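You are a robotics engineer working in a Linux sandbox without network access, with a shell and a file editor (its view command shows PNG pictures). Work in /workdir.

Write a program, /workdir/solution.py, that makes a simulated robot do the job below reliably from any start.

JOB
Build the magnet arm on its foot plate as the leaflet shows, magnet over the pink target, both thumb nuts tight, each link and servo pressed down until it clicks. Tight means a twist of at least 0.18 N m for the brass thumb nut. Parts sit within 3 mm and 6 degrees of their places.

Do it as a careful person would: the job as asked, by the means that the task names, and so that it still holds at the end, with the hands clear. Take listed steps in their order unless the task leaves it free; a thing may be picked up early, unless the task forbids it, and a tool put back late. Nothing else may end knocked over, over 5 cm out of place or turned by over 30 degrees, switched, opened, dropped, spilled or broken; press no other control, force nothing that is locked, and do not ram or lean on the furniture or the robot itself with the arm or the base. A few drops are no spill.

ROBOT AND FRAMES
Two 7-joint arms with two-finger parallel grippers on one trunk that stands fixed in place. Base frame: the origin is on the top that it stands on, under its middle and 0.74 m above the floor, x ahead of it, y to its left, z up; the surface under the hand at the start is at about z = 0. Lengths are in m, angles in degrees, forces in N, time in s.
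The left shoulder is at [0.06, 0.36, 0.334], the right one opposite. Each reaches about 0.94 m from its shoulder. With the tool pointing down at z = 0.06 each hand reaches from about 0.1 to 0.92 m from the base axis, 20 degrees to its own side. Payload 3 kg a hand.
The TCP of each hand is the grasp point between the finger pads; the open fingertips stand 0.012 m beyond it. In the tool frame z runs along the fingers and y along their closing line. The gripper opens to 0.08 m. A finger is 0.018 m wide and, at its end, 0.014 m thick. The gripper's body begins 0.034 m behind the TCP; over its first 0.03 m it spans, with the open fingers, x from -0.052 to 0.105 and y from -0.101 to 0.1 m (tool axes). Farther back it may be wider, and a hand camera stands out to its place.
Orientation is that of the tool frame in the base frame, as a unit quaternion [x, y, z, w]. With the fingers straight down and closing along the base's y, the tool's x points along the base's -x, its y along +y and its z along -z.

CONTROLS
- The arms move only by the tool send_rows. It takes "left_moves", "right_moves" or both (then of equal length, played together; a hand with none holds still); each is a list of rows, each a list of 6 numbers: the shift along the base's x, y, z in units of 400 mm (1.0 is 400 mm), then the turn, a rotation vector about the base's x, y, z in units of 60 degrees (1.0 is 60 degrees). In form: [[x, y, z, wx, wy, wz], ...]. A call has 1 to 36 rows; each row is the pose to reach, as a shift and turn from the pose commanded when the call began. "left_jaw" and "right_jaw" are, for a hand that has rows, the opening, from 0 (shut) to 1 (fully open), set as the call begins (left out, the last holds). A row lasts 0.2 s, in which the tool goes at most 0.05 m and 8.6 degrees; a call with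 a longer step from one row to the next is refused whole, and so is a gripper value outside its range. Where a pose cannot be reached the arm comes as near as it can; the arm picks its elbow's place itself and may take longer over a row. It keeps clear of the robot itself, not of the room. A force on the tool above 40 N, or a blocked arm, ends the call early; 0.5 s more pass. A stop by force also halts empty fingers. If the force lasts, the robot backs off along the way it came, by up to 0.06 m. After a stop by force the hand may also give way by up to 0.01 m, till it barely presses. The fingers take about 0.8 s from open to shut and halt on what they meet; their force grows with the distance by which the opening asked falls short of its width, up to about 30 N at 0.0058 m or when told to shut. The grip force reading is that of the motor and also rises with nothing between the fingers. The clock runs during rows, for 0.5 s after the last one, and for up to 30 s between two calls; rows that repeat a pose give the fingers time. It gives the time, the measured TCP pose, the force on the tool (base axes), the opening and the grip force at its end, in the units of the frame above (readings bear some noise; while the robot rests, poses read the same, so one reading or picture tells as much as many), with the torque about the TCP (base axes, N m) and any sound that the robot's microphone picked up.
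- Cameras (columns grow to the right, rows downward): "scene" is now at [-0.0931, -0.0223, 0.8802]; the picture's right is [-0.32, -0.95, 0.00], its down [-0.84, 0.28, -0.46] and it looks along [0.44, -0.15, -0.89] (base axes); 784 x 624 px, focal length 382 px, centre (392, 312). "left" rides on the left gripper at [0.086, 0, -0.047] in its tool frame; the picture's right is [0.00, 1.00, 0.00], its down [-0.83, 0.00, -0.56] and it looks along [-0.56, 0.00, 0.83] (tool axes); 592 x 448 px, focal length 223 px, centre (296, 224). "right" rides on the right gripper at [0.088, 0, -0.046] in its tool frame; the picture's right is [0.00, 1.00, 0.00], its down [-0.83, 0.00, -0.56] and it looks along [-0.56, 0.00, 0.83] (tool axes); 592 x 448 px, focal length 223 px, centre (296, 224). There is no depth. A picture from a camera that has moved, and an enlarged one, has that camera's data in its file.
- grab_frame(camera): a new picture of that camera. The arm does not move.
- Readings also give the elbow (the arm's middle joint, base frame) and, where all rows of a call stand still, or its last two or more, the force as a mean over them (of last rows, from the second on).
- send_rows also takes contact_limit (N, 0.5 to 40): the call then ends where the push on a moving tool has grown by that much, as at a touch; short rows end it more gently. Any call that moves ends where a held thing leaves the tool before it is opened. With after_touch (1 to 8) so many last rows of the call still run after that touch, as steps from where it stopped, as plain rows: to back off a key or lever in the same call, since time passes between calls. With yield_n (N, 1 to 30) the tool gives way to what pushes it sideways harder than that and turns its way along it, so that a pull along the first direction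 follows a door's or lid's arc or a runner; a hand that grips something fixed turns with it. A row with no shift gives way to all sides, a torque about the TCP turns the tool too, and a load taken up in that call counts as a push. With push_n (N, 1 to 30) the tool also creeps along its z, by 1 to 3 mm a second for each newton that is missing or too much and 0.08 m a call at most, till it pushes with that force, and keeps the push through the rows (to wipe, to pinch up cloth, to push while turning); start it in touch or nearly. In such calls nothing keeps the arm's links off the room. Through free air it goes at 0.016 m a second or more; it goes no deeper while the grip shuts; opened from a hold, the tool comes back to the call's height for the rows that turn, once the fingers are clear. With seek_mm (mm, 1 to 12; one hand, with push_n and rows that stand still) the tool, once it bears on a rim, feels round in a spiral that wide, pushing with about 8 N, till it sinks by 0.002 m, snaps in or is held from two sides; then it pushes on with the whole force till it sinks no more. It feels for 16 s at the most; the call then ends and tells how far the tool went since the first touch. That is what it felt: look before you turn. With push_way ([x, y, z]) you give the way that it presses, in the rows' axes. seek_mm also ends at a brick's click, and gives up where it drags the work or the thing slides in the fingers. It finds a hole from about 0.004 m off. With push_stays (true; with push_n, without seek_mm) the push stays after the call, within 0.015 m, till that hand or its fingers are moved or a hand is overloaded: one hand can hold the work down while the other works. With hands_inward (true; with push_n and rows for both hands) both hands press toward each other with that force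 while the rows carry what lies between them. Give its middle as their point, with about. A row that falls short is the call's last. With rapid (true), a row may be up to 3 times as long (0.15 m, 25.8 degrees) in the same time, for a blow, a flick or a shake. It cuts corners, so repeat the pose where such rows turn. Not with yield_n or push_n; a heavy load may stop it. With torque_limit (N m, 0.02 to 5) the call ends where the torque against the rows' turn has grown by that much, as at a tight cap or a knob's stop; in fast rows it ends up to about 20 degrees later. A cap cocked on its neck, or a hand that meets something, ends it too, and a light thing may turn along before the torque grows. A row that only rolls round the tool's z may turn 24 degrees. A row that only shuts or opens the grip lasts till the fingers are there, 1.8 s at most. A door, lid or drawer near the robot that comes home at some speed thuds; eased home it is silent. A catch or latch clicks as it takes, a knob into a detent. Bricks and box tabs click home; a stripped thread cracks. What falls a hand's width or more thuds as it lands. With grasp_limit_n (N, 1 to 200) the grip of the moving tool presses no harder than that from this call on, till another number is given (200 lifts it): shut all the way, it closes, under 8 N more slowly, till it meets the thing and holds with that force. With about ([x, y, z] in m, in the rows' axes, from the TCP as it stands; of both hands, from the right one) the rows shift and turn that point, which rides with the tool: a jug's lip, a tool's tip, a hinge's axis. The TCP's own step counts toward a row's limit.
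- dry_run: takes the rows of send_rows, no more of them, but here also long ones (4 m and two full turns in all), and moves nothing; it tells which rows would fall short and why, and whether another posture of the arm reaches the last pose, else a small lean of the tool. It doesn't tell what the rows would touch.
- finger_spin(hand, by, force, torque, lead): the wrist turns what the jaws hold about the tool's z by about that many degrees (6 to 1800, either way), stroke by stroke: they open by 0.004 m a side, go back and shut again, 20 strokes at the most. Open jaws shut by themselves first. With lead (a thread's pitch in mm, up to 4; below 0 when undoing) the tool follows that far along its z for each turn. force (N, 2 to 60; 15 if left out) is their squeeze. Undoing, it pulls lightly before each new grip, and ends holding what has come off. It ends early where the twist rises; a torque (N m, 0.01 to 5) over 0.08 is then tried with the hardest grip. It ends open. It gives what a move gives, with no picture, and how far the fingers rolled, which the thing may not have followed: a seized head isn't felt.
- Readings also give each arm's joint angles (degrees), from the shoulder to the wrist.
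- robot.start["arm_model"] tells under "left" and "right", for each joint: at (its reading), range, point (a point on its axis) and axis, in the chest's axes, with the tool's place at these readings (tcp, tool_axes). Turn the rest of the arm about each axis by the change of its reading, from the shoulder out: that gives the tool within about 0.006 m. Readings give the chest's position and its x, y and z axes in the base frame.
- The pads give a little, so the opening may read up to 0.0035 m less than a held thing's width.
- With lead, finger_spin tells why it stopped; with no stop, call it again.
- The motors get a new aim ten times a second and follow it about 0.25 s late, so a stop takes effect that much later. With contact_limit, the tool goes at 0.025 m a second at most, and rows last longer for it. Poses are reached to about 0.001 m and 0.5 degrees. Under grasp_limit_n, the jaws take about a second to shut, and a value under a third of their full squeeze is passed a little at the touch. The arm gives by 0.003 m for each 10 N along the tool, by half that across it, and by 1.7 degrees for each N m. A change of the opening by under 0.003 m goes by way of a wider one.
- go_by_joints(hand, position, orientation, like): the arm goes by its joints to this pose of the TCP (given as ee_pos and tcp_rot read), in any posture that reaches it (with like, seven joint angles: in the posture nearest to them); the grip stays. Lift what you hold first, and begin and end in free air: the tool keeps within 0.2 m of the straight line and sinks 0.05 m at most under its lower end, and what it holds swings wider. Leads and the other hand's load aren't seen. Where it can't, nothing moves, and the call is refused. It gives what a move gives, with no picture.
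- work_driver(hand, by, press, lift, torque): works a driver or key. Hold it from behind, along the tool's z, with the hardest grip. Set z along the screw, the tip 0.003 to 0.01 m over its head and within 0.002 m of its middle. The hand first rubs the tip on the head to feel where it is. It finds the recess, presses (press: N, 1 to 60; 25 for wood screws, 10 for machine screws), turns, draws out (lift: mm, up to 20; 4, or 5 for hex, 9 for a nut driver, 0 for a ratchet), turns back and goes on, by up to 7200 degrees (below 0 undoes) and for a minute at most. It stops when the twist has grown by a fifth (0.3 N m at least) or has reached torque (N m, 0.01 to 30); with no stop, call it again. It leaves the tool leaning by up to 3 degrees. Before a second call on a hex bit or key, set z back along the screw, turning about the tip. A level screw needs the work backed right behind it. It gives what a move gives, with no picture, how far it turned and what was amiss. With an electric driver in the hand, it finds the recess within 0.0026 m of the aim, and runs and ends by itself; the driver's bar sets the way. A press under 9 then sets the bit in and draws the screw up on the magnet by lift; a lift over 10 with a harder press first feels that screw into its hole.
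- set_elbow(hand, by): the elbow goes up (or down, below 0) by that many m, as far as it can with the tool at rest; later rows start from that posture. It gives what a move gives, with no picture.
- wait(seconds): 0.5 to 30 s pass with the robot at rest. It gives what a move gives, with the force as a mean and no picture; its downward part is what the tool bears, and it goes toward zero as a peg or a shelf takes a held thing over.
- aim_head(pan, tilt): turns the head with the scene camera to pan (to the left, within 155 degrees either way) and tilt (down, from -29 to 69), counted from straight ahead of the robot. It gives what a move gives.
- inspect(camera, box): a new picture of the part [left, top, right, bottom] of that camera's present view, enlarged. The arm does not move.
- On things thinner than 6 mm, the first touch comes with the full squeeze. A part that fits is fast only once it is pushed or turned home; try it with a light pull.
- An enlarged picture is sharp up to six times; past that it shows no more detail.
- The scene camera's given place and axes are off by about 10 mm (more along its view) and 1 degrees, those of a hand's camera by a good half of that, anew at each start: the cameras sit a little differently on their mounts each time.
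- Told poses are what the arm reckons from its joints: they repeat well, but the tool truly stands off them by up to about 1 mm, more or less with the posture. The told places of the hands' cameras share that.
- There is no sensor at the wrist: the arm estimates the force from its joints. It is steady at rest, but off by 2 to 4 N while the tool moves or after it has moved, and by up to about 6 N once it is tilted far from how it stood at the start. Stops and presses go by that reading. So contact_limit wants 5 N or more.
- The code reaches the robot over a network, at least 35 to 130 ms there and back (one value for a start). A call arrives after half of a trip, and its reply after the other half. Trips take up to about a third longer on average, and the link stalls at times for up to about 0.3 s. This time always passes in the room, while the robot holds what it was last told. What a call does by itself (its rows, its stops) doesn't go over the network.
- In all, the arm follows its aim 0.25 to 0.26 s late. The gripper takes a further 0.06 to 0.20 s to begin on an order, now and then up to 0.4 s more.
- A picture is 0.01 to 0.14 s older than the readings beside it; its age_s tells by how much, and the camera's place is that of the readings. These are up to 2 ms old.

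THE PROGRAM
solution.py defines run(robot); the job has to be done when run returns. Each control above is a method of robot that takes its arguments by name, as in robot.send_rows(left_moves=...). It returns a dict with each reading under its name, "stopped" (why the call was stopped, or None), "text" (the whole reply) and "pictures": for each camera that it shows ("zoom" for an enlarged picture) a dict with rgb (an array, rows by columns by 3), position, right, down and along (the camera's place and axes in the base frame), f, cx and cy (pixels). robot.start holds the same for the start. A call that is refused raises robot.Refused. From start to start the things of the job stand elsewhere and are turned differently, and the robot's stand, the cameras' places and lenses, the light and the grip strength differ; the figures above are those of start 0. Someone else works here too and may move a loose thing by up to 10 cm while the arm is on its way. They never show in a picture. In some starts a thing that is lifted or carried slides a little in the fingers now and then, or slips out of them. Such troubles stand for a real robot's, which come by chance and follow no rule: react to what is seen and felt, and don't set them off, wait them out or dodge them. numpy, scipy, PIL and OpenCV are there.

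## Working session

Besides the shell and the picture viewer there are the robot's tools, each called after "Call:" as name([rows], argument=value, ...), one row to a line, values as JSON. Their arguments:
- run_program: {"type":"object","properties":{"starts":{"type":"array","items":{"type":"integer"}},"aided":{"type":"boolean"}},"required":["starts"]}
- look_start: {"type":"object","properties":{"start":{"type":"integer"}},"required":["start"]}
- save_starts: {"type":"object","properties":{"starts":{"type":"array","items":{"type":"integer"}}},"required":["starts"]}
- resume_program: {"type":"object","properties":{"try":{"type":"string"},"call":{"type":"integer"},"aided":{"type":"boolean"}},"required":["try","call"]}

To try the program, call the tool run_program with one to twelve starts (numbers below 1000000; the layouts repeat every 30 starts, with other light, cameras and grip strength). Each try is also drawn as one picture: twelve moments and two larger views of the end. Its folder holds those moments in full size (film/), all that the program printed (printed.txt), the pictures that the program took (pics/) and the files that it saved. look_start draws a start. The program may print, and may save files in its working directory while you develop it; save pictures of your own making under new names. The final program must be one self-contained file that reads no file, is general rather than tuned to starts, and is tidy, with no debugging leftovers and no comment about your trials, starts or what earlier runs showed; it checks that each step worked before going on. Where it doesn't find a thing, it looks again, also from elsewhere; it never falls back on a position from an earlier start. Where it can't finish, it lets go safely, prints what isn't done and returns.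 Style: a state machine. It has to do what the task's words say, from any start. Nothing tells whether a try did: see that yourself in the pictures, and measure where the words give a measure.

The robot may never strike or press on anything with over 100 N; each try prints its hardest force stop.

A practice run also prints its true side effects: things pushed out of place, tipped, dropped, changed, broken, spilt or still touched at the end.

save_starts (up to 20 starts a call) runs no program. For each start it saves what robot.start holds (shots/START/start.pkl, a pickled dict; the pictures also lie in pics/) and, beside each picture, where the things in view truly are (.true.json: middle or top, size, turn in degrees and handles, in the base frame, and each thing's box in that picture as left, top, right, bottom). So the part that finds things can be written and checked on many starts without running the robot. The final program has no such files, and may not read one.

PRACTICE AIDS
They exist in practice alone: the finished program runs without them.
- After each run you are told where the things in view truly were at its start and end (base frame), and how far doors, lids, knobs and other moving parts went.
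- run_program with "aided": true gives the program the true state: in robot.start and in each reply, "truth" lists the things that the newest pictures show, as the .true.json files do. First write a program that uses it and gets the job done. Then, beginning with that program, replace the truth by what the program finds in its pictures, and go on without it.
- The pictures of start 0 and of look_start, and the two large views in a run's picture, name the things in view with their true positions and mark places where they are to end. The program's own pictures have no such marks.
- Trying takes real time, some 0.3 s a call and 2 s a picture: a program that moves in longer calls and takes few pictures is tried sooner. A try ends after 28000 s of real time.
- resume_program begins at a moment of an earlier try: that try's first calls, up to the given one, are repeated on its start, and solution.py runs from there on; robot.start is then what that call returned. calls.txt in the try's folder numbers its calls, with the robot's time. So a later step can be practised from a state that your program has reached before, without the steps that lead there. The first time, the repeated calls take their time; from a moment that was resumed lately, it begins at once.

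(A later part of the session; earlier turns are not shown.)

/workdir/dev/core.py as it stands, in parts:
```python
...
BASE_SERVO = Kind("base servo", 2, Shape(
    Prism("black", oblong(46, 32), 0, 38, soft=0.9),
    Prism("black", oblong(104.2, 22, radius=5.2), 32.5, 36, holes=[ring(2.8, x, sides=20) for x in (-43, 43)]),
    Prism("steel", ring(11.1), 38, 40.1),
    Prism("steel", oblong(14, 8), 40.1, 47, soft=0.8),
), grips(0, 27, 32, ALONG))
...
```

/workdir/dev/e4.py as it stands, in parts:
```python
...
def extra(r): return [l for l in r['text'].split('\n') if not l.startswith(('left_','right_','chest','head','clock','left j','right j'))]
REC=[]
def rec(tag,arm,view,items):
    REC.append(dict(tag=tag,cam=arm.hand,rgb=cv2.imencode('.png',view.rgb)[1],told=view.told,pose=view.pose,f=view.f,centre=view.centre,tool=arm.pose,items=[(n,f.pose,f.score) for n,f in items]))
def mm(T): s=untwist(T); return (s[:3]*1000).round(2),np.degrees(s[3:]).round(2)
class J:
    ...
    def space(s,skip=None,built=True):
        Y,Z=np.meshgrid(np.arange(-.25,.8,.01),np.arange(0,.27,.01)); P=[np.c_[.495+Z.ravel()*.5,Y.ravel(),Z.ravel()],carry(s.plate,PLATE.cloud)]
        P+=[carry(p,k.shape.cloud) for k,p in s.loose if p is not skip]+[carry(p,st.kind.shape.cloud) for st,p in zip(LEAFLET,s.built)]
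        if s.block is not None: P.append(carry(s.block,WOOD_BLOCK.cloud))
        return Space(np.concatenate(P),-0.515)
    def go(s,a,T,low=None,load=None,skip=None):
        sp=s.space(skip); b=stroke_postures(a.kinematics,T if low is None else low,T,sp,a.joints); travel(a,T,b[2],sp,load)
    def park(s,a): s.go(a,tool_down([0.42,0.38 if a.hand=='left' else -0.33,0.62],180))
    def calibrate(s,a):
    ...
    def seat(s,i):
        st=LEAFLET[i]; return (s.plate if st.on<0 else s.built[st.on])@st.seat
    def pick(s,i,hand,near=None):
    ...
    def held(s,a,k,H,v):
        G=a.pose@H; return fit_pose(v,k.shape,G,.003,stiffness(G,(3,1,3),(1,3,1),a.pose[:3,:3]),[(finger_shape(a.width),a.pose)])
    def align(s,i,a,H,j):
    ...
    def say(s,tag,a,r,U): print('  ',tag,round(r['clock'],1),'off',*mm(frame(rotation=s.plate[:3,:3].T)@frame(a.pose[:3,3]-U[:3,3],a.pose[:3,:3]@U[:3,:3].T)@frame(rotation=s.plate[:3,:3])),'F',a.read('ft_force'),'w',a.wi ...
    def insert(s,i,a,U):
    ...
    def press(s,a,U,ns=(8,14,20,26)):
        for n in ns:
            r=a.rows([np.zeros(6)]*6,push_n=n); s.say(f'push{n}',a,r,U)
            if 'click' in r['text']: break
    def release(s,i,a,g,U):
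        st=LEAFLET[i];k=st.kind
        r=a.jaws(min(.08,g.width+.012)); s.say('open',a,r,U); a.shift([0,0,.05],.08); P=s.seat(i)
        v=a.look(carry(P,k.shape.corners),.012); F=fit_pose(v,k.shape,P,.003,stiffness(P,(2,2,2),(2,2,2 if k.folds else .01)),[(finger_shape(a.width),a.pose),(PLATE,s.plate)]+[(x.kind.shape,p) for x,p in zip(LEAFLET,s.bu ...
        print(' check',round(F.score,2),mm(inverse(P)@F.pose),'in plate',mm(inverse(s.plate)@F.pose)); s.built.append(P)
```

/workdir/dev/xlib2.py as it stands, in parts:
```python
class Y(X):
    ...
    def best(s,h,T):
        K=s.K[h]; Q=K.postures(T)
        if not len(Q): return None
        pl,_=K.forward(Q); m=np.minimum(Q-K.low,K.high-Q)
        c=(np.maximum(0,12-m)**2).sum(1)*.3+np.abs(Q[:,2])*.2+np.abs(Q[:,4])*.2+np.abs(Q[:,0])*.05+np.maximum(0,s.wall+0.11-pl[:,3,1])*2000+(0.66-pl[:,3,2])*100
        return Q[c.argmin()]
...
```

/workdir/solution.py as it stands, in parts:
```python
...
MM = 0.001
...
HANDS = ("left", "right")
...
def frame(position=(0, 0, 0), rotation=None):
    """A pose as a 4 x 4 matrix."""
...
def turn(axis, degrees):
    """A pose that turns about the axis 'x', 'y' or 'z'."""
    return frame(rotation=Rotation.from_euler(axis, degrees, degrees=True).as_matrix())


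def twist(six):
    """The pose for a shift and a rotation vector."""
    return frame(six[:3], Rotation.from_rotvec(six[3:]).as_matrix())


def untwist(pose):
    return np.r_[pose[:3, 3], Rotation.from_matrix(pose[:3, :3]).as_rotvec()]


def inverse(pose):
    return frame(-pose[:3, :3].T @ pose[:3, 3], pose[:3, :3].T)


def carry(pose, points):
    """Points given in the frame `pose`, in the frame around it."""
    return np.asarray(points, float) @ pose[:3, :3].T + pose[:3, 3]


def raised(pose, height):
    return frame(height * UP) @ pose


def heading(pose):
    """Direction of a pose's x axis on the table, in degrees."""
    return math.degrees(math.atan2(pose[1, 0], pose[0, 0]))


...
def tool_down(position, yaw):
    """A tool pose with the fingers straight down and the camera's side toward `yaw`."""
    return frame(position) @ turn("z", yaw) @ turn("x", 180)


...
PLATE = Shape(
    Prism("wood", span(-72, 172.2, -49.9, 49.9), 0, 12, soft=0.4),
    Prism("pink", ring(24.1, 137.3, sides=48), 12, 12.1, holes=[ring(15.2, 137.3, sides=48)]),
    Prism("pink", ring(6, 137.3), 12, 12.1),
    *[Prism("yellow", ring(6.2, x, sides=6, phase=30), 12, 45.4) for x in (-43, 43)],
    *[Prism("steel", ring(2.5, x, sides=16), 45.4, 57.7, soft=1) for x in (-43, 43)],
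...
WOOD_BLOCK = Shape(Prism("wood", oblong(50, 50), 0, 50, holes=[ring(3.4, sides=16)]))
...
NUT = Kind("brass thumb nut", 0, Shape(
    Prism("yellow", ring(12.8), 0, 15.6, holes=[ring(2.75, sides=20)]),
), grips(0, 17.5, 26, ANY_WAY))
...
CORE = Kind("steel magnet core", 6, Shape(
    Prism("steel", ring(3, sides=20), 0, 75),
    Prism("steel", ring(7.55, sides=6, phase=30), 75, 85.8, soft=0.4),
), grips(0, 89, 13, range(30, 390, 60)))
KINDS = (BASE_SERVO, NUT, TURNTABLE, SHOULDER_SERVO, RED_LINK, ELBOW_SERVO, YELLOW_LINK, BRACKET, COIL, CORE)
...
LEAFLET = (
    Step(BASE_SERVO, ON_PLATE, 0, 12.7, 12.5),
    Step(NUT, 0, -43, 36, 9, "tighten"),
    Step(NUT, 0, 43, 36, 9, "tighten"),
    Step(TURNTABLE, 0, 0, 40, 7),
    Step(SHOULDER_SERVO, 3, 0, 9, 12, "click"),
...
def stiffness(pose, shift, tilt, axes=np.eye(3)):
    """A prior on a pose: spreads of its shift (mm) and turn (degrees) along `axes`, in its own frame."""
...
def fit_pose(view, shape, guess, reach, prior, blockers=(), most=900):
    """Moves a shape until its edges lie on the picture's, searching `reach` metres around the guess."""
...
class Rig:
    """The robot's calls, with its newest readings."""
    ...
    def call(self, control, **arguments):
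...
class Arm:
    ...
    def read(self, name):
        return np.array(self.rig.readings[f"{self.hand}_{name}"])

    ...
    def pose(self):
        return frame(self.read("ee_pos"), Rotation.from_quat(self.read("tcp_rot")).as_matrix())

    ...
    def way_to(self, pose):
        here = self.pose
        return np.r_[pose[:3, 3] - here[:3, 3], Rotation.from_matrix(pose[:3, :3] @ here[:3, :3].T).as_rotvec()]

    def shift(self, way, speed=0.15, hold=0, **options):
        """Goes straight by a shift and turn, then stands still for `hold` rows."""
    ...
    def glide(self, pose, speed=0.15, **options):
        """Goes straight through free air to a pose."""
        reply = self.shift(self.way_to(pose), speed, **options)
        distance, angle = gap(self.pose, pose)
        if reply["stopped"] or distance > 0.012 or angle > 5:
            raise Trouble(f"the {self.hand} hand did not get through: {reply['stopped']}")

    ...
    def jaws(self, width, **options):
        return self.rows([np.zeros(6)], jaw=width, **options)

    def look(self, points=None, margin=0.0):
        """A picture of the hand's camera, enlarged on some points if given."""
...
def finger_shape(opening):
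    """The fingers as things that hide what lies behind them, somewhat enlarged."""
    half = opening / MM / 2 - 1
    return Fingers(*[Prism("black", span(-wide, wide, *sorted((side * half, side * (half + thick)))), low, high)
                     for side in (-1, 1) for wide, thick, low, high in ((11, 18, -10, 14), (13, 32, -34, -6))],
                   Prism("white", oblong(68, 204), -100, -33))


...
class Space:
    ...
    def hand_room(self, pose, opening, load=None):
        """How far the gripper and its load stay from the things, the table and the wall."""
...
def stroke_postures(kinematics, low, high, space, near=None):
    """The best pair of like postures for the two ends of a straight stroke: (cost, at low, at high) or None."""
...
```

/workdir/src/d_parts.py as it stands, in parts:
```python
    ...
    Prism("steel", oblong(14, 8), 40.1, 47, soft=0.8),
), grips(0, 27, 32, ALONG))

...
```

```bash
cd /workdir && cat src/f_rig.py src/g_planner.py dev/e4.py dev/e4a.py
```

```text
# ---------------------------------------------------------------- the robot

class Trouble(Exception):
    """Something did not go as planned; the state machine looks again and decides anew."""


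class Rig:
    """The robot's calls, with its newest readings."""

    def __init__(self, robot):
        self.robot, self.readings = robot, robot.start
        chest = frame(robot.start["chest position"], np.array(robot.start["chest axes"]).T)
        self.arms = {hand: Arm(self, hand, chest) for hand in HANDS}

    def call(self, control, **arguments):
        try:
            reply = getattr(self.robot, control)(**arguments)
        except self.robot.Refused as refusal:
            raise Trouble(f"{control} was refused: {refusal}") from None
        if "clock" in reply:
            self.readings = reply
        return reply

    def picture(self, camera, box=None):
        if box is None:
            return self.call("grab_frame", camera=camera)["pictures"][camera]
        return self.call("inspect", camera=camera, box=[int(round(edge)) for edge in box])["pictures"]["zoom"]


class Arm:
    """One arm with its gripper and camera."""

    def __init__(self, rig, hand, chest):
        self.rig, self.hand = rig, hand
        self.kinematics = Kinematics(rig.readings["arm_model"][hand], chest)
        self.lens = View(rig.readings["pictures"][hand])
        self.mount = inverse(self.pose) @ self.lens.told
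        self.correction = np.eye(4)

    def read(self, name):
        return np.array(self.rig.readings[f"{self.hand}_{name}"])

    @property
    def pose(self):
        return frame(self.read("ee_pos"), Rotation.from_quat(self.read("tcp_rot")).as_matrix())

    @property
    def joints(self):
        return self.read("joint angles")

    @property
    def width(self):
        return float(self.read("grip_width"))

    def rows(self, rows, jaw=None, **options):
        """Sends rows of shifts (m) and rotation vectors (radians) in the base's axes."""
        options[f"{self.hand}_moves"] = (np.array(rows) / np.repeat([0.4, math.pi / 3], 3)).tolist()
        if jaw is not None:
            options[f"{self.hand}_jaw"] = float(np.clip(jaw / 0.08, 0, 1))
        return self.rig.call("send_rows", **options)

    def way_to(self, pose):
        here = self.pose
        return np.r_[pose[:3, 3] - here[:3, 3], Rotation.from_matrix(pose[:3, :3] @ here[:3, :3].T).as_rotvec()]

    def shift(self, way, speed=0.15, hold=0, **options):
        """Goes straight by a shift and turn, then stands still for `hold` rows."""
        way = np.r_[way, 0, 0, 0][:6]
        count = max(1, math.ceil(np.linalg.norm(way[:3]) / (0.2 * speed)), math.ceil(np.linalg.norm(way[3:]) / 0.14))
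        pieces = math.ceil(count / (36 - hold))
        for _ in range(pieces):
            shares = np.r_[np.linspace(0, 1, math.ceil(count / pieces) + 1)[1:], np.ones(hold)]
            reply = self.rows(shares[:, None] * way / pieces, **options)
            if reply["stopped"]:
                break
        return reply

    def glide(self, pose, speed=0.15, **options):
        """Goes straight through free air to a pose."""
        reply = self.shift(self.way_to(pose), speed, **options)
        distance, angle = gap(self.pose, pose)
        if reply["stopped"] or distance > 0.012 or angle > 5:
            raise Trouble(f"the {self.hand} hand did not get through: {reply['stopped']}")

    def settle(self, pose):
        """Trims the tool's pose until the readings agree with it."""
        for _ in range(4):
            distance, angle = gap(self.pose, pose)
            if distance < 0.2 * MM and angle < 0.15:
                break
            self.glide(pose, 0.05, hold=1)

    def swing(self, joints, pose):
        """Goes by the joints to a posture."""
        reply = self.rig.call("go_by_joints", hand=self.hand, position=pose[:3, 3].tolist(), like=joints.tolist(),
                              orientation=Rotation.from_matrix(pose[:3, :3]).as_quat().tolist())
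        if reply["stopped"]:
            raise Trouble(f"the {self.hand} arm was stopped: {reply['stopped']}")

    def jaws(self, width, **options):
        return self.rows([np.zeros(6)], jaw=width, **options)

    def look(self, points=None, margin=0.0):
        """A picture of the hand's camera, enlarged on some points if given."""
        box = None
        if points is not None:
            self.lens.pose = self.pose @ self.mount @ self.correction
            box = self.lens.box_around(points, margin)
        return View(self.rig.picture(self.hand, box), self.correction)


# ---------------------------------------------------------------- keeping clear of things

def box_distance(points, low, high):
    """Distance from each point to a box, below zero inside it."""
    beyond = np.maximum(np.array(low) * MM - points, points - np.array(high) * MM)
    return np.linalg.norm(np.maximum(beyond, 0), axis=1) + np.minimum(beyond.max(1), 0)


def rod_distance(points, a, b):
    share = np.clip((points - a) @ (b - a) / max(dot(b - a, b - a), 1e-9), 0, 1)
    return np.linalg.norm(points - a - share[:, None] * (b - a), axis=1)


def gripper_boxes(opening):
    """The gripper in its tool frame (mm), for one side of the closing line: fingertip, finger, body, camera, wrist."""
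    half = opening / MM / 2
    return (((-9, half, -10), (9, half + 14, 12)), ((-11, half, -34), (11, half + 27, -10)),
            ((-36, -1, -110), (36, 101, -34)), ((-53, -1, -110), (106, 28, -34)), ((-55, -1, -300), (55, 55, -110)))


def finger_shape(opening):
    """The fingers as things that hide what lies behind them, somewhat enlarged."""
    half = opening / MM / 2 - 1
    return Fingers(*[Prism("black", span(-wide, wide, *sorted((side * half, side * (half + thick)))), low, high)
                     for side in (-1, 1) for wide, thick, low, high in ((11, 18, -10, 14), (13, 32, -34, -6))],
                   Prism("white", oblong(68, 204), -100, -33))


class Fingers(Shape):
    """Prisms that only hide things, so they need no edge points."""

    def __init__(self, *prisms):
        self.prisms = prisms


@dataclass
class Load:
    """What a hand holds: its shape and its pose in the tool frame."""
    shape: Shape
    pose: np.ndarray


class Space:
    """Points on everything that an arm has to keep clear of, and the side wall."""

    def __init__(self, points, wall):
        self.points, self.wall = points, wall

    def near(self, centre, radius):
        return self.points[(np.abs(self.points - centre) < radius).all(1)]

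    def hand_room(self, pose, opening, load=None):
        """How far the gripper and its load stay from the things, the table and the wall."""
        points = self.near(pose[:3, 3] - 0.1 * pose[:3, 2], 0.24)
        local = carry(inverse(pose), points)
        local[:, 1] = np.abs(local[:, 1])
        room, corners = 0.1, []
        for low, high in gripper_boxes(opening):
            room = min(room, box_distance(local, low, high).min(initial=1.0))
            corners += [(x, y, high[2]) for x in (low[0], high[0]) for y in (-high[1], high[1])]
        corners = carry(pose, np.array(corners) * MM)
        if load:
            local = carry(inverse(pose @ load.pose), points)
            room = min(room, box_distance(local, load.shape.low / MM, load.shape.high / MM).min(initial=1.0))
        return min(room, corners[:, 2].min() + 0.01, corners[:, 1].min() - self.wall)

    def wall_room(self, places):
        """For the joints' places of many postures: how far each arm stays from the side wall."""
        return (places[:, [2, 3, 4], 1] - (0.085, 0.12, 0.12)).min(1) - self.wall

    def arm_room(self, places, pose):
        """How far wrist and forearm stay from the things and the wall."""
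        elbow, wrist, flange = places[3], places[4], places[6]
        points = self.points[self.points[:, 2] > min(elbow[2], wrist[2]) - 0.13]
        sideways = 0.07 * unit(np.cross(pose[:3, 2], flange - wrist))
        rods = ((wrist - sideways, wrist + sideways, 0.06), (wrist, elbow, 0.07))
        room = min(rod_distance(points, a, b).min(initial=1.0) - radius for a, b, radius in rods)
        return min(room, self.wall_room(places[None])[0])


def posture_costs(kinematics, joints, space):
    """How awkward postures are: near their limits, twisted, stretched or close to the wall."""
    places, _ = kinematics.forward(joints)
    margin = np.minimum(joints - kinematics.low, kinematics.high - joints)
    cost = (np.maximum(0, 12 - margin) ** 2).sum(1) / 12 + np.maximum(0, 50 - joints[:, 3]) / 2
    cost += np.abs(joints[:, [0, 2, 4]]) @ (0.01, 0.03, 0.04) + 30 * np.maximum(0, 0.45 - places[:, 3, 2])
    wall = space.wall_room(places)
    return np.where((margin.min(1) > 2) & (wall > 0), cost + 200 * np.maximum(0, 0.02 - wall), np.inf)


def stroke_postures(kinematics, low, high, space, near=None):
    """The best pair of like postures for the two ends of a straight stroke: (cost, at low, at high) or None."""
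    ends = [kinematics.postures(pose) for pose in (low, high)]
    if not all(map(len, ends)):
        return None
    apart = np.abs(ends[0][:, None] - ends[1]).max(2)
    cost = posture_costs(kinematics, ends[0], space)[:, None] + 0.5 * posture_costs(kinematics, ends[1], space)
    if near is not None:
        cost = cost + 0.01 * np.abs(ends[1] - near).max(1)
    cost = np.where(apart < 20 + 300 * gap(low, high)[0], cost + 0.02 * apart, np.inf)
    i, j = np.unravel_index(cost.argmin(), cost.shape)
    return (cost[i, j], ends[0][i], ends[1][j]) if np.isfinite(cost[i, j]) else None


def nearest_posture(kinematics, pose, joints, space):
    options = kinematics.postures(pose)
    if not len(options):
        return None
    cost = posture_costs(kinematics, options, space) + 0.15 * np.abs(options - joints).max(1)
    return options[cost.argmin()] if np.isfinite(cost.min()) else None


def path_room(kinematics, first, last, space, opening, load):
    """The least room along a joint-wise straight way, its two ends left out."""
    count = 4 + int(np.abs(last - first).max() / 6)
    places, poses = kinematics.forward(np.linspace(first, last, count)[1:-1])
    room = 1.0
    for at, pose in zip(places, poses):
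        room = min(room, space.hand_room(pose, opening, load), space.arm_room(at, pose) + 0.015)
        if load:
            room = min(room, carry(pose @ load.pose, load.shape.corners)[:, 2].min())
        if room < 0.012:
            break
    return room


def travel(arm, goal, joints, space, load=None):
    """Takes the hand to a pose and posture: up, across by the joints, and down, all clear of the things."""
    kinematics, start, opening = arm.kinematics, arm.pose, arm.width
    if gap(start, goal)[0] < 0.04 and np.abs(arm.joints - joints).max() < 15:
        return arm.glide(goal, 0.1)
    lowest = min(start[2, 3], goal[2, 3])
    for level in lowest + np.array([0, 0.04, 0.08, 0.12, 0.17, 0.22, 0.28, 0.35]):
        ends = [raised(pose, max(0, level - pose[2, 3])) for pose in (start, goal)]
        first = arm.joints if level <= start[2, 3] else nearest_posture(kinematics, ends[0], arm.joints, space)
        last = joints if level <= goal[2, 3] else nearest_posture(kinematics, ends[1], joints, space)
        if first is None or last is None or np.abs(last - joints).max() > 70:
            continue
        shafts = [raised(pose, h) for pose, end in zip((start, goal), ends)
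                  for h in np.arange(0.03, end[2, 3] - pose[2, 3], 0.03)]
        if (path_room(kinematics, first, last, space, opening, load) >= 0.012
                and all(space.hand_room(pose, opening, load) > 0.002 for pose in shafts)):
            break
    else:
        raise Trouble(f"no clear way for the {arm.hand} arm")
    if level > start[2, 3]:
        arm.glide(ends[0])
    hops = np.linspace(first, last, 1 + math.ceil(max(np.abs(last - first)[:6].max(), 1) / 45))[1:]
    for hop, pose in zip(hops[:-1], kinematics.forward(hops)[1]):
        arm.swing(hop, pose)
    arm.swing(last, ends[1])
    if level > goal[2, 3]:
        arm.glide(goal)


import pickle
np.set_printoptions(precision=2,suppress=True,linewidth=200)
def extra(r): return [l for l in r['text'].split('\n') if not l.startswith(('left_','right_','chest','head','clock','left j','right j'))]
REC=[]
def rec(tag,arm,view,items):
    REC.append(dict(tag=tag,cam=arm.hand,rgb=cv2.imencode('.png',view.rgb)[1],told=view.told,pose=view.pose,f=view.f,centre=view.centre,tool=arm.pose,items=[(n,f.pose,f.score) for n,f in items]))
def mm(T): s=untwist(T); return (s[:3]*1000).round(2),np.degrees(s[3:]).round(2)
class J:
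    def __init__(s,robot,plate):
        s.rig=Rig(robot); s.plate=plate; s.built=[]; s.loose=[]
        for t in robot.start['truth']:
            for k in KINDS:
                if k.name==t['name']: s.loose.append([k,frame(t['centre'][:2]+[t['foot_top_z'][0]])@turn('z',t['yaw'])])
        c=[p for k,p in s.loose if k is CORE]; s.block=frame(list(c[0][:2,3])+[0])@turn('z',heading(c[0])) if c else None
    def space(s,skip=None,built=True):
        Y,Z=np.meshgrid(np.arange(-.25,.8,.01),np.arange(0,.27,.01)); P=[np.c_[.495+Z.ravel()*.5,Y.ravel(),Z.ravel()],carry(s.plate,PLATE.cloud)]
        P+=[carry(p,k.shape.cloud) for k,p in s.loose if p is not skip]+[carry(p,st.kind.shape.cloud) for st,p in zip(LEAFLET,s.built)]
        if s.block is not None: P.append(carry(s.block,WOOD_BLOCK.cloud))
        return Space(np.concatenate(P),-0.515)
    def go(s,a,T,low=None,load=None,skip=None):
        sp=s.space(skip); b=stroke_postures(a.kinematics,T if low is None else low,T,sp,a.joints); travel(a,T,b[2],sp,load)
    def park(s,a): s.go(a,tool_down([0.42,0.38 if a.hand=='left' else -0.33,0.62],180))
    def calibrate(s,a):
        obs=[]
        az=math.degrees(math.atan2(*(s.plate[:2,3]-a.kinematics.shoulder[:2])[::-1]))+180+(45 if a.hand=='right' else -45)
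        for x,yaw in ((.12,-120),(-.02,-120),(.05,0),(.05,120)):
            p=carry(s.plate,[x,0,.16]); s.go(a,tool_down(p,az+yaw)); v=a.look(carry(s.plate,PLATE.corners),.02)
            F=fit_pose(v,PLATE,s.plate,.012 if not obs else .005,stiffness(s.plate,(10,10,10),(2,2,2))); rec('cal',a,v,[('plate',F)])
            obs.append((v.told,inverse(v.pose)@F.pose)); mid=frame(PLATE.middle); p0=s.plate
            def res(x):
                P=p0@twist([x[6],x[7],0,0,0,x[8]])
                return np.concatenate([untwist(inverse(P@mid)@t@twist(x[:6])@f@mid)/np.repeat([.0004,.002],3) for t,f in obs]+[x/[.008,.008,.008,.015,.015,.015,.02,.02,.1]])
            o=least_squares(res,np.zeros(9),x_scale=.001); x=o.x; a.correction=twist(x[:6]); s.plate=p0@twist([x[6],x[7],0,0,0,x[8]])
            print('cal',a.hand,round(F.score,2),mm(a.correction),s.plate[:2,3]*1000,round(heading(s.plate),2),round(o.cost,1))
    def seat(s,i):
        st=LEAFLET[i]; return (s.plate if st.on<0 else s.built[st.on])@st.seat
    def pick(s,i,hand,near=None):
        st=LEAFLET[i];k=st.kind;a=s.rig.arms[hand]
        item=min([e for e in s.loose if e[0] is k],key=lambda e:0 if near is None else np.hypot(*(e[1][:2,3]-near))); P=item[1]; sp=s.space(P); best=None
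        n=k.folds or 12
        for g in k.grips:
            T=P@g.pose; room=min(sp.hand_room(raised(T,h),g.width+.02) for h in(0,.03,.06)); b=stroke_postures(a.kinematics,T,raised(T,.1),sp,a.joints)
            if room<.003 or b is None: continue
            for j in range(n):
                U=s.seat(i)@turn('z',360*j/n)@g.pose; r2=sp.hand_room(U,g.width+.01); b2=stroke_postures(a.kinematics,U,raised(U,st.depth*MM+.04),sp,b[2])
                if b2 is None or r2<0: continue
                c=g.cost+b[0]+b2[0]+max(0,.012-room)*500+(max(0,.004-r2)*500)
                if best is None or c<best[0]: best=(c,g,j,room,r2)
        c,g,j,room,r2=best; print('plan',k.name,hand,round(c,1),round(heading(g.pose)),j,round(room,4),round(r2,4))
        T=P@g.pose; a.jaws(min(.08,g.width+.022)); s.go(a,raised(T,.09),T)
        v=a.look(carry(P,k.shape.corners),.012); F=fit_pose(v,k.shape,P,.004,stiffness(P,(4,4,.5),(.2,.2,3 if k.folds else .01)),[(finger_shape(a.width),a.pose)]+([(WOOD_BLOCK,s.block)] if k is CORE else [])); rec('pick',a,v,[(k.name,F)])
        print(' seen',round(F.score,2),mm(inverse(P)@F.pose)); P=F.pose; T=P@g.pose
        a.glide(raised(T,.025),.1); r=a.shift(a.way_to(T),.025,contact_limit=10); print(' down',r['stopped'],mm(inverse(T)@a.pose))
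        a.jaws(0); print(' width',a.width,a.read('gripper_force'),g.width); H=inverse(a.pose)@P
        s.loose=[e for e in s.loose if e is not item]
        a.shift([0,0,.06 if k is CORE else .02],.05); a.shift([0,0,.05]); return a,H,j,g
    def held(s,a,k,H,v):
        G=a.pose@H; return fit_pose(v,k.shape,G,.003,stiffness(G,(3,1,3),(1,3,1),a.pose[:3,:3]),[(finger_shape(a.width),a.pose)])
    def align(s,i,a,H,j):
        st=LEAFLET[i];k=st.kind; n=k.folds or 12; sym=turn('z',360*j/n)
        U=s.seat(i)@sym@inverse(H); look=raised(U,st.depth*MM+.03)@frame([-.015,0,0]); s.go(a,look,U,Load(k.shape,H)); a.shift([0,0,0])
        base,B=(PLATE,s.plate) if st.on<0 else (LEAFLET[st.on].kind.shape,s.built[st.on])
        v=a.look(np.r_[carry(a.pose@H,k.shape.corners),carry(s.seat(i),k.shape.corners)],.012)
        F=s.held(a,k,H,v); H2=inverse(a.pose)@F.pose
        others=[(x.kind.shape,p) for x,p in zip(LEAFLET,s.built) if p is not B]+([(PLATE,s.plate)] if st.on>=0 else [])
        G=fit_pose(v,base,B,.002,stiffness(B,(1.5,1.5,.5),(.3,.3,1)),[(finger_shape(a.width),a.pose),(k.shape,F.pose)]+others)
        rec('align',a,v,[(k.name,F),('plate' if st.on<0 else LEAFLET[st.on].kind.name,G)])
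        print(' held',round(F.score,2),mm(inverse(H)@H2),'base',round(G.score,2),G.count,mm(inverse(B)@G.pose))
        return G.pose@st.seat@sym@inverse(H2),H2
    def say(s,tag,a,r,U): print('  ',tag,round(r['clock'],1),'off',*mm(frame(rotation=s.plate[:3,:3].T)@frame(a.pose[:3,3]-U[:3,3],a.pose[:3,:3]@U[:3,:3].T)@frame(rotation=s.plate[:3,:3])),'F',a.read('ft_force'),'w',a.width,r['stopped'],extra(r))
    def insert(s,i,a,U):
        st=LEAFLET[i]; pre=raised(U,st.depth*MM+.003); a.glide(raised(pre,.004),.08); a.glide(pre,.05)
        for _ in range(3):
            w=a.way_to(pre)
            if np.linalg.norm(w[:2])<.00025: break
            a.shift(w*.6)
        s.say('pre',a,s.rig.readings,U)
        r=a.shift([0,0,-.009],.008,contact_limit=6); s.say('mouth',a,r,U)
        if r['stopped']:
            r=a.rows([np.zeros(6)]*2,push_n=8,seek_mm=3); s.say('seek',a,r,U)
        left=a.pose[2,3]-U[2,3]
        if left>.001 and not r['stopped']:
            r=a.shift([0,0,-left-.002],.015,contact_limit=6); s.say('slide',a,r,U)
    def press(s,a,U,ns=(8,14,20,26)):
        for n in ns:
            r=a.rows([np.zeros(6)]*6,push_n=n); s.say(f'push{n}',a,r,U)
            if 'click' in r['text']: break
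    def release(s,i,a,g,U):
        st=LEAFLET[i];k=st.kind
        r=a.jaws(min(.08,g.width+.012)); s.say('open',a,r,U); a.shift([0,0,.05],.08); P=s.seat(i)
        v=a.look(carry(P,k.shape.corners),.012); F=fit_pose(v,k.shape,P,.003,stiffness(P,(2,2,2),(2,2,2 if k.folds else .01)),[(finger_shape(a.width),a.pose),(PLATE,s.plate)]+[(x.kind.shape,p) for x,p in zip(LEAFLET,s.built)]); rec('check',a,v,[(k.name,F)])
        print(' check',round(F.score,2),mm(inverse(P)@F.pose),'in plate',mm(inverse(s.plate)@F.pose)); s.built.append(P)
def run(robot):
    try:
        j=J(robot,frame([.354,.080,0])@turn('z',-90)); L,R=j.rig.arms['left'],j.rig.arms['right']
        L.glide(raised(L.pose,.08)); j.park(R); j.calibrate(L); j.park(L); j.calibrate(R)
        a,H,k,g=j.pick(0,'right'); U,H=j.align(0,a,H,k); j.insert(0,a,U); j.press(a,U,(8,14)); j.release(0,a,g,U)
        a,H,k,g=j.pick(1,'right',[.245,.124]); U,H=j.align(1,a,H,k); j.insert(1,a,U)
        print('STATE',[x.tolist() for x in (L.correction,R.correction,j.plate,U)])
        for n in range(4):
            r=j.rig.call('finger_spin',hand='right',by=720,force=15,torque=.22,lead=.8); j.say('spin',a,r,U); print(a.joints)
            v=a.look(carry(j.seat(1),NUT.shape.corners),.03); rec('spin',a,v,[])
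        j.release(1,a,g,U)
    finally: pickle.dump(REC,open('rec.pkl','wb'))
```

View /workdir/start0/pics/000_scene.png

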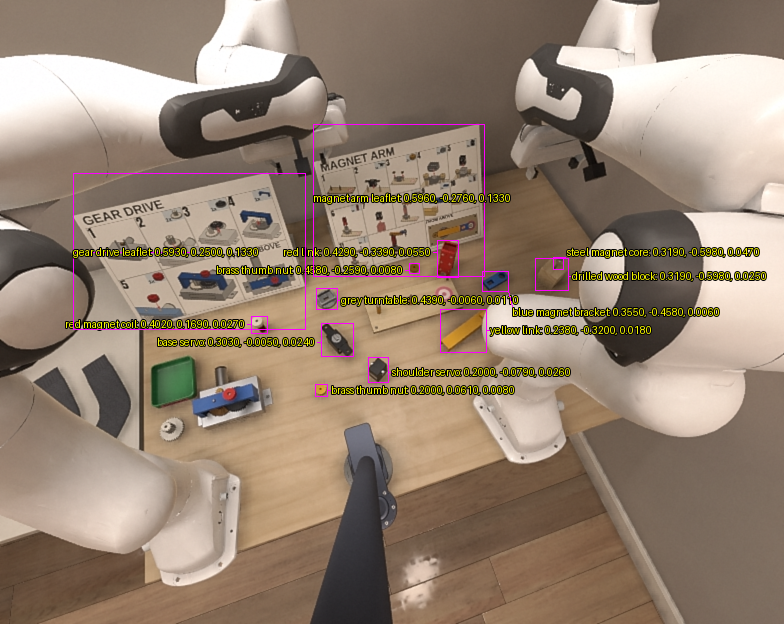

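```bash
cd /workdir && ls runs runs/006* shots/3 shots/3/pics && cat dev/mk.sh dev/vis.py dev/mont.py && cat shots/3/pics/000_scene.true.json | head -60; cat runs/006*/printed.txt
```

```text
runs:
002_start3
003_start3
004_start3
005_start3
006_start3

runs/006_start3:
calls.txt
film
film.png
pics
printed.txt
rec.pkl
solution.py

shots/3:
pics
start.pkl

shots/3/pics:
000_left.json
000_left.png
000_left.true.json
000_right.json
000_right.png
000_right.true.json
000_scene.json
000_scene.png
000_scene.true.json
cd /workdir; cat src/[a-e]_*.py > dev/core.py
from core import *
from mont import mont
import pickle
np.set_printoptions(precision=3,suppress=True,linewidth=200)
def overlay(view,items,im=None,gain=1.0,col=(0,255,0)):
    im=np.clip(255*(view.rgb/255.)**(1/gain),0,255).astype(np.uint8).copy() if im is None else im
    for shape,pose in items:
        _,p=shape.seen_from(carry(inverse(pose),view.eye))
        for u in view.pixels(carry(pose,p)):
            x,y=int(round(u[0])),int(round(u[1]))
            if 0<=x<im.shape[1]-1 and 0<=y<im.shape[0]-1: im[y,x]=col; im[y,x+1]=col
    return im
import sys,pickle,numpy as np,cv2
def mont(ims,cols,path='/tmp/m.png',scale=1.0,labels=None):
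    ims=[cv2.resize(np.ascontiguousarray(m),None,fx=scale,fy=scale,interpolation=cv2.INTER_AREA) if scale!=1 else np.ascontiguousarray(m).copy() for m in ims]
    H=max(m.shape[0] for m in ims);W=max(m.shape[1] for m in ims)
    o=np.zeros((H*((len(ims)+cols-1)//cols),W*cols,3),np.uint8)
    for i,m in enumerate(ims):
        if labels: cv2.putText(m,str(labels[i]),(4,16),0,0.5,(0,255,0),1)
        o[(i//cols)*H:(i//cols)*H+m.shape[0],(i%cols)*W:(i%cols)*W+m.shape[1]]=m
    cv2.imwrite(path,o[:,:,::-1])
if __name__=='__main__':
    R=pickle.load(open(sys.argv[1],'rb')); idx=[int(a) for a in sys.argv[2].split(',')]
    mont([R[i]['pic']['rgb'] for i in idx],int(sys.argv[3]),scale=float(sys.argv[4]) if len(sys.argv)>4 else 1,labels=idx)
{"time_s": 0.0, "things": [{"name": "base servo", "centre": [0.433, 0.021, 0.024], "size": [0.104, 0.032, 0.047], "yaw": -102.0, "tilt": 0, "foot_top_z": [0.0, 0.047], "box": [346, 246, 382, 264]}, {"name": "red magnet coil", "centre": [0.355, 0.286, 0.027], "size": [0.027, 0.027, 0.053], "yaw": -167.0, "tilt": 0, "foot_top_z": [0.0, 0.053], "box": [263, 275, 277, 290]}, {"name": "steel magnet core", "centre": [0.181, -0.16, 0.047], "size": [0.013, 0.015, 0.086], "yaw": 102.0, "tilt": 0, "foot_top_z": [0.004, 0.09], "box": [436, 320, 442, 329]}, {"name": "brass thumb nut", "centre": [0.245, 0.124, 0.008], "size": [0.026, 0.026, 0.016], "yaw": -5.0, "tilt": 0, "foot_top_z": [0.0, 0.016], "box": [325, 313, 335, 323]}, {"name": "brass thumb nut", "centre": [0.272, -0.016, 0.008], "size": [0.026, 0.026, 0.016], "yaw": 23.0, "tilt": 0, "foot_top_z": [0.0, 0.016], "box": [376, 301, 385, 311]}, {"name": "grey turntable", "centre": [0.265, -0.156, 0.011], "size": [0.055, 0.055, 0.021], "yaw": -70.0, "tilt": 0, "foot_top_z": [0.0, 0.021], "box": [420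, 295, 440, 315]}, {"name": "shoulder servo", "centre": [0.178, 0.069, 0.026], "size": [0.036, 0.037, 0.052], "yaw": 122.0, "tilt": 0, "foot_top_z": [0.0, 0.052], "box": [341, 328, 360, 348]}, {"name": "red link", "centre": [0.29, -0.311, 0.055], "size": [0.036, 0.035, 0.109], "yaw": -151.0, "tilt": 0, "foot_top_z": [0.0, 0.109], "box": [473, 269, 502, 302]}, {"name": "elbow servo", "centre": [0.347, -0.196, 0.021], "size": [0.03, 0.031, 0.042], "yaw": -21.0, "tilt": 0, "foot_top_z": [0.0, 0.042], "box": [435, 268, 447, 284]}, {"name": "yellow link", "centre": [0.123, 0.174, 0.018], "size": [0.142, 0.029, 0.036], "yaw": 11.0, "tilt": 0, "foot_top_z": [0.0, 0.036], "box": [301, 335, 323, 391]}, {"name": "blue magnet bracket", "centre": [0.438, -0.288, 0.006], "size": [0.069, 0.03, 0.012], "yaw": -177.0, "tilt": 0, "foot_top_z": [0.0, 0.012], "box": [459, 239, 474, 261]}, {"name": "magnet arm leaflet", "centre": [0.587, -0.008, 0.133], "size": [0.42, 0.193, 0.265], "yaw": -86.0, "tilt": 0, "foot_top_z": [0.0, 0.265], "box": [280, 124, 446, 249]}]}cal left 0.76 (array([-0.15,  0.73, -0.04]), array([-0.19,  0.32,  0.21])) [356.77  77.45] -90.04 0.1
cal left 0.75 (array([-0.09,  0.57, -0.05]), array([-0.17,  0.33,  0.23])) [356.96  77.28] -90.06 0.4
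cal left 0.78 (array([0.26, 3.78, 1.79]), array([0.03, 0.32, 0.23])) [354.07  78.43] -90.03 10.5
cal left 0.78 (array([0.32, 3.78, 1.75]), array([0.03, 0.3 , 0.21])) [354.08  78.45] -90.01 11.0
cal right 0.8 (array([ -1.2 ,   6.51, -12.07]), array([-0.28,  0.23,  0.13])) [364.87  82.51] -90.13 1.7
cal right 0.76 (array([ -0.16,   7.43, -11.09]), array([-0.29,  0.31,  0.07])) [366.36  83.06] -90.05 2.5
cal right 0.08 (array([  1.59,   7.75, -13.15]), array([ 0.31,  0.03, -0.1 ])) [363.48  84.56] -89.68 165.8
cal right 0.29 (array([  3.66,   1.08, -12.88]), array([-0.46, -0.58, -0.45])) [361.07  83.35] -89.82 1136.2
Traceback (most recent call last):
  File "solution.py", line 973, in run
    a,H,k,g=j.pick(0,'right'); U,H=j.align(0,a,H,k); j.insert(0,a,U); j.press(a,U,(8,14)); j.release(0,a,g,U)
            ~~~~~~^^^^^^^^^^^
  File "solution.py", line 925, in pick
    c,g,j,room,r2=best; print('plan',k.name,hand,round(c,1),round(heading(g.pose)),j,round(room,4),round(r2,4))
    ^^^^^^^^^^^^^
TypeError: cannot unpack non-iterable NoneType object
```

```bash
cd /workdir && head -30 runs/006*/calls.txt | cut -c1-200; grep -c . runs/006*/calls.txt; grep -n -i refus runs/00*/calls.txt | head -3 | cut -c1-300
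```

```text
1 1.2 s send_rows
2 3.0 s go_by_joints
3 6.1 s go_by_joints
4 9.0 s go_by_joints
5 10.0 s send_rows
6 10.2 s inspect
7 11.7 s go_by_joints
8 11.9 s inspect
9 15.9 s go_by_joints
10 16.1 s inspect
11 18.4 s go_by_joints
12 20.8 s go_by_joints
13 20.9 s inspect
14 22.8 s go_by_joints
15 24.6 s go_by_joints
16 26.3 s go_by_joints
17 28.0 s go_by_joints
18 28.1 s inspect
19 29.9 s go_by_joints
20 30.0 s inspect
21 34.0 s go_by_joints
22 34.1 s inspect
23 37.9 s go_by_joints
24 38.0 s inspect
24
```

```bash
cd /workdir && python3 - <<'E'
import re
s=open('dev/e4.py').read()
old=s[s.index("    def calibrate(s,a):"):s.index("    def seat(s,i):")]
new='''    def calibrate(s,a):
        obs=[]; p0=s.plate; first=not s.cal; s.cal.append(a.hand)
        az=math.degrees(math.atan2(*(s.plate[:2,3]-a.kinematics.shoulder[:2])[::-1]))+180+(45 if a.hand=='right' else -45)
        for x,yaw in ((.12,-120),(.05,0),(.05,120),(-.02,120)):
            p=carry(s.plate,[x,0,.16]); s.go(a,tool_down(p,az+yaw)); v=a.look(carry(s.plate,PLATE.corners),.02)
            F=fit_pose(v,PLATE,s.plate,.014,stiffness(s.plate,(15,15,15),(2,2,2))); rec('cal',a,v,[('plate',F)])
            if F.score<.5: print('bad view',F.score); continue
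            obs.append((v.told,inverse(v.pose)@F.pose)); mid=frame(PLATE.middle); sg=.005 if first else .001
            def res(x):
                P=p0@twist([x[6],x[7],0,0,0,x[8]])
                return np.concatenate([untwist(inverse(P@mid)@t@twist(x[:6])@f@mid)/np.repeat([.0004,.002],3) for t,f in obs]+[x/[.008,.008,.008,.015,.015,.015,sg,sg,.1]])
            o=least_squares(res,np.zeros(9),x_scale=.001); x=o.x; a.correction=twist(x[:6]); s.plate=p0@twist([x[6],x[7],0,0,0,x[8]])
            print('cal',a.hand,round(F.score,2),mm(a.correction),s.plate[:2,3]*1000,round(heading(s.plate),2),round(o.cost,1))
'''
s=s.replace(old,new).replace("s.built=[];","s.built=[]; s.cal=[];")
old=s[s.index("    def pick(s,i,hand"):s.index("    def held(s")]
new='''    def pick(s,i,hands=HANDS,near=None):
        st=LEAFLET[i];k=st.kind
        item=min([e for e in s.loose if e[0] is k],key=lambda e:0 if near is None else np.hypot(*(e[1][:2,3]-near))); P=item[1]; sp=s.space(P); best=None
        n=k.folds or 12
        for hand in hands:
          a=s.rig.arms[hand]
          for g in k.grips:
           for roll in (0,-8,8,-15,15):
            T=P@g.pose@turn('x',roll); room=min(sp.hand_room(T@frame([0,0,-h]),g.width+.02) for h in(0,.03,.06))
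            if room<.003: continue
            b=stroke_postures(a.kinematics,T,raised(T,.1),sp,a.joints)
            if b is None: continue
            for j in range(n):
                U=s.seat(i)@turn('z',360*j/n)@g.pose; r2=sp.hand_room(U,g.width+.01); b2=stroke_postures(a.kinematics,U,raised(U,st.depth*MM+.04),sp,b[2])
                if b2 is None or r2<0: continue
                c=g.cost+b[0]+b2[0]+max(0,.012-room)*500+(max(0,.004-r2)*500)+abs(roll)*.7
                if best is None or c<best[0]: best=(c,g,j,room,r2,hand,roll)
            if room>.012: break
        c,g,j,room,r2,hand,roll=best; print('plan',k.name,hand,round(c,1),round(heading(g.pose)),j,round(room,4),round(r2,4),'roll',roll)
        a=s.rig.arms[hand]; o=s.rig.arms['left' if hand=='right' else 'right']
        if o.pose[2,3]<.55: s.park(o)
        G=g.pose@turn('x',roll); T=P@G; a.jaws(min(.08,g.width+.022)); s.go(a,T@frame([0,0,-.09]),T)
        v=a.look(carry(P,k.shape.corners),.012); F=fit_pose(v,k.shape,P,.004,stiffness(P,(4,4,.5),(.2,.2,3 if k.folds else .01)),[(finger_shape(a.width),a.pose)]+([(WOOD_BLOCK,s.block)] if k is CORE else [])); rec('pick',a,v,[(k.name,F)])
        print(' seen',round(F.score,2),mm(inverse(P)@F.pose)); P=F.pose; T=P@G
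        a.glide(T@frame([0,0,-.025]),.1); r=a.shift(a.way_to(T),.025,contact_limit=10); print(' down',r['stopped'],mm(inverse(T)@a.pose))
        r=a.jaws(0); print(' width',a.width,a.read('gripper_force'),g.width,a.read('ft_force'),extra(r)); H=inverse(a.pose)@P if not roll else inverse(g.pose)
        s.loose=[e for e in s.loose if e is not item]
        a.shift([0,0,.06 if k is CORE else .02],.05); a.glide(raised(P@g.pose,.1)); return a,H,j,g
    def save(s,name,*more):
        rob=s.rig.robot; s.rig.robot=None; pickle.dump((s,more),open(f'ck_{name}.pkl','wb')); s.rig.robot=rob; print('CK',name,s.rig.readings['clock'],CALLS[0])
def load(robot,path):
    s,more=pickle.load(open(path,'rb')); s.rig.robot=robot
    if 'clock' in robot.start: s.rig.readings=robot.start
    for e in s.loose: e[0]=[k for k in KINDS if k.name==e[0].name][0]
    return s,more
CALLS=[0]
_call=Rig.call
def _c(self,control,**kw):
    CALLS[0]+=1; return _call(self,control,**kw)
Rig.call=_c
class J(J):
'''
s=s.replace(old,new)
open('dev/e4.py','w').write(s)
E
cat > dev/mk2.sh <<'E'
cd /workdir; cat src/[a-g]_*.py dev/e4.py > dev/build.py
(echo "import sys; sys.dont_write_bytecode=True; sys.path.insert(0,'/workdir/dev')"; echo "from build import *"; cat $1) > solution.py
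E
cat > dev/e4a.py <<'E'
def run(robot):
    try:
        j=J(robot,frame([.354,.079,0])@turn('z',-90)); L,R=j.rig.arms['left'],j.rig.arms['right']
        L.glide(raised(L.pose,.08)); j.park(R); j.calibrate(L); j.park(L); j.calibrate(R); j.save('cal')
        a,H,k,g=j.pick(0); j.save('p0',a.hand,H,k,g); U,H=j.align(0,a,H,k); j.insert(0,a,U); j.press(a,U,(8,14)); j.release(0,a,g,U); j.save('s0')
        a,H,k,g=j.pick(1,near=[.245,.124]); U,H=j.align(1,a,H,k); j.save('a1',a.hand,U,g); j.insert(1,a,U); j.save('i1',a.hand,U,g)
        for n in range(3):
            r=j.rig.call('finger_spin',hand=a.hand,by=720,force=15,torque=.22,lead=.8); j.say('spin',a,r,U); print(a.joints)
            v=a.look(carry(j.seat(1),NUT.shape.corners),.03); rec('spin',a,v,[])
        j.release(1,a,g,U)
    finally: pickle.dump(REC,open('rec.pkl','wb'))
E
sh dev/mk2.sh dev/e4a.py && python3 -c "import solution"
```

```text
(no output)
```

Call:
run_program(starts=[3], aided=true)

```text
start 3: the program crashed; ended at 39 s after 25 calls; force stops 0; side effects: none; picture: runs/007_start3/film.png
truly, at the start (base frame, m): base servo middle [0.433, 0.021, 0.024], turned -102.0 degrees; red magnet coil middle [0.355, 0.286, 0.027], turned -167.0 degrees; steel magnet core middle [0.181, -0.16, 0.047], turned 102.0 degrees; brass thumb nut middle [0.245, 0.124, 0.008], turned -5.0 degrees; brass thumb nut middle [0.272, -0.016, 0.008], turned 23.0 degrees; grey turntable middle [0.265, -0.156, 0.011], turned -70.0 degrees; shoulder servo middle [0.178, 0.069, 0.026], turned 122.0 degrees; red link middle [0.29, -0.311, 0.055], turned -151.0 degrees; elbow servo middle [0.347, -0.196, 0.021], turned -21.0 degrees; yellow link middle [0.123, 0.174, 0.018], turned 11.0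 degrees; blue magnet bracket middle [0.438, -0.288, 0.006], turned -177.0 degrees; magnet arm leaflet middle [0.587, -0.008, 0.133], turned -86.0 degrees
truly, at the end (base frame, m): base servo middle [0.433, 0.021, 0.024], turned -102.0 degrees; red magnet coil middle [0.355, 0.286, 0.027], turned -167.0 degrees; steel magnet core middle [0.181, -0.16, 0.047], turned 102.0 degrees; brass thumb nut middle [0.245, 0.124, 0.008], turned -5.0 degrees; brass thumb nut middle [0.272, -0.016, 0.008], turned 23.0 degrees; grey turntable middle [0.265, -0.156, 0.011], turned -70.0 degrees; shoulder servo middle [0.178, 0.069, 0.026], turned 122.0 degrees; red link middle [0.29, -0.311, 0.055], turned -151.0 degrees; elbow servo middle [0.347, -0.196, 0.021], turned -21.0 degrees; yellow link middle [0.123, 0.174, 0.018], turned 11.0 degrees; blue magnet bracket middle [0.438, -0.288, 0.006], turned -177.0 degrees; magnet arm leaflet middle [0.587, -0.008, 0.133], turned -86.0 degrees; drilled wood block middle [0.181, -0.16, 0.025], turned -78.0 degrees; red thumb nut middle [0.224, 0.491, 0.081], turned -90.0 degrees; blue bridge middle [0.224, 0.51, 0.052], turned -90.0 degrees
cal left 0.76 (array([-0.15,  2.61,  1.12]), array([-0.16,  0.34,  0.16])) [354.93  78.42] -90.0 0.2
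cal left 0.79 (array([0.05, 4.34, 1.67]), array([0.14, 0.37, 0.14])) [353.99  78.57] -89.95 7.3
cal left 0.79 (array([0.35, 4.17, 1.63]), array([0.1 , 0.29, 0.18])) [354.16  78.57] -90.0 8.3
cal left 0.77 (array([0.5 , 4.  , 1.71]), array([0.05, 0.26, 0.17])) [354.12  78.49] -89.97 10.7
cal right 0.8 (array([ -8.3 ,  -0.77, -16.55]), array([-0.3 ,  0.31,  0.03])) [354.31  78.57] -89.99 2.8
cal right 0.74 (array([ -6.68,  -0.56, -17.46]), array([-0.14,  0.13,  0.16])) [354.38  79.74] -90.25 8.5
cal right 0.68 (array([ -6.64,  -0.08, -17.39]), array([0.  , 0.13, 0.15])) [354.33  79.73] -90.25 13.1
cal right 0.67 (array([ -6.76,   0.22, -17.49]), array([0.07, 0.17, 0.08])) [354.18  79.66] -90.15 17.1
CK cal 38.3 25
Traceback (most recent call last):
  File "solution.py", line 7, in run
    a,H,k,g=j.pick(0); j.save('p0',a.hand,H,k,g); U,H=j.align(0,a,H,k); j.insert(0,a,U); j.press(a,U,(8,14)); j.release(0,a,g,U); j.save('s0')
            ~~~~~~^^^
  File "/workdir/dev/build.py", line 932, in pick
    c,g,j,room,r2,hand,roll=best; print('plan',k.name,hand,round(c,1),round(heading(g.pose)),j,round(room,4),round(r2,4),'roll',roll)
    ^^^^^^^^^^^^^^^^^^^^^^^
TypeError: cannot unpack non-iterable NoneType object
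```

```bash
cd /workdir/dev && cat > t6.py <<'E'
from build import *
s,_=pickle.load(open('../runs/007_start3/ck_cal.pkl','rb'))
for e in s.loose: e[0]=[k for k in KINDS if k.name==e[0].name][0]
P=[e for e in s.loose if e[0] is BASE_SERVO][0][1]; sp=s.space(P)
for hand in HANDS:
  a=s.rig.arms[hand]
  for g in BASE_SERVO.grips:
    for roll in (0,-8,8,-15,15):
        T=P@g.pose@turn('x',roll); room=[sp.hand_room(T@frame([0,0,-h]),g.width+.02) for h in(0,.03,.06)]
        b=stroke_postures(a.kinematics,T,raised(T,.1),sp,a.joints)
        U=s.seat(0)@g.pose
        print(hand,heading(T),roll,np.array(room)*1000,b and b[0],sp.hand_room(U,g.width+.01))
E
python3 t6.py
```

```text
left -102.0 0 [-7.03  2.05 15.97] 4.521033479087757 0.016
left -102.0 -8 [-12.82  -5.92  -1.07] 3.7598261417931536 0.016
left -102.0 8 [-7.73 16.25 32.75] 5.209373421441653 0.016
left -102.0 -15 [-20.41 -14.73 -11.74] 3.1983021430907677 0.016
left -102.0 15 [-16.73  13.27  24.84] 5.667096423643257 0.016
left 78.0 0 [-7.03  2.05 15.97] 1.7211582253755897 0.016
left 78.0 -8 [-7.73 16.25 32.75] 2.4586827798320066 0.016
left 78.0 8 [-12.82  -5.92  -1.07] 1.8288357150265873 0.016
left 78.0 -15 [-16.73  13.27  24.84] 3.4466838794727983 0.016
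left 78.0 15 [-20.41 -14.73 -11.74] 1.9607106319914456 0.016
right -102.0 0 [-7.03  2.05 15.97] 2.32661187327914 0.016
right -102.0 -8 [-12.82  -5.92  -1.07] 2.6159385705085665 0.016
right -102.0 8 [-7.73 16.25 32.75] 3.327301513971252 0.016
right -102.0 -15 [-20.41 -14.73 -11.74] 2.904773883150283 0.016
right -102.0 15 [-16.73  13.27  24.84] 4.299719841195348 0.016
right 78.0 0 [-7.03  2.05 15.97] 3.4986554314071054 0.016
right 78.0 -8 [-7.73 16.25 32.75] 2.5663554830933646 0.016
right 78.0 8 [-12.82  -5.92  -1.07] 4.528411134890327 0.016
right 78.0 -15 [-16.73  13.27  24.84] 3.3098563521646835 0.016
right 78.0 15 [-20.41 -14.73 -11.74] 5.341695077826532 0.016
```

```bash
cd /workdir && sed -i 's/), grips(0, 27, 32, ALONG))/), grips(0, 27, 32, ALONG) + grips(0, 38, 32, ALONG, cost=2) + grips(0, 53, 14, ACROSS, cost=5))/' src/d_parts.py && cat > dev/e4a.py <<'E'
def run(robot):
    try:
        j,_=load(robot,'/workdir/runs/007_start3/ck_cal.pkl'); CALLS[0]=25
        a,H,k,g=j.pick(0); j.save('p0',a.hand,H,k,g); U,H=j.align(0,a,H,k); j.insert(0,a,U); j.press(a,U,(8,14)); j.release(0,a,g,U); j.save('s0')
        a,H,k,g=j.pick(1,near=[.245,.124]); U,H=j.align(1,a,H,k); j.save('a1',a.hand,U,g); j.insert(1,a,U); j.save('i1',a.hand,U,g)
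        for n in range(3):
            r=j.rig.call('finger_spin',hand=a.hand,by=720,force=15,torque=.22,lead=.8); j.say('spin',a,r,U); print(a.joints)
            v=a.look(carry(j.seat(1),NUT.shape.corners),.03); rec('spin',a,v,[])
        j.release(1,a,g,U)
    finally: pickle.dump(REC,open('rec.pkl','wb'))
E
sh dev/mk2.sh dev/e4a.py && python3 -c "import solution"
```

```text
(no output)
```

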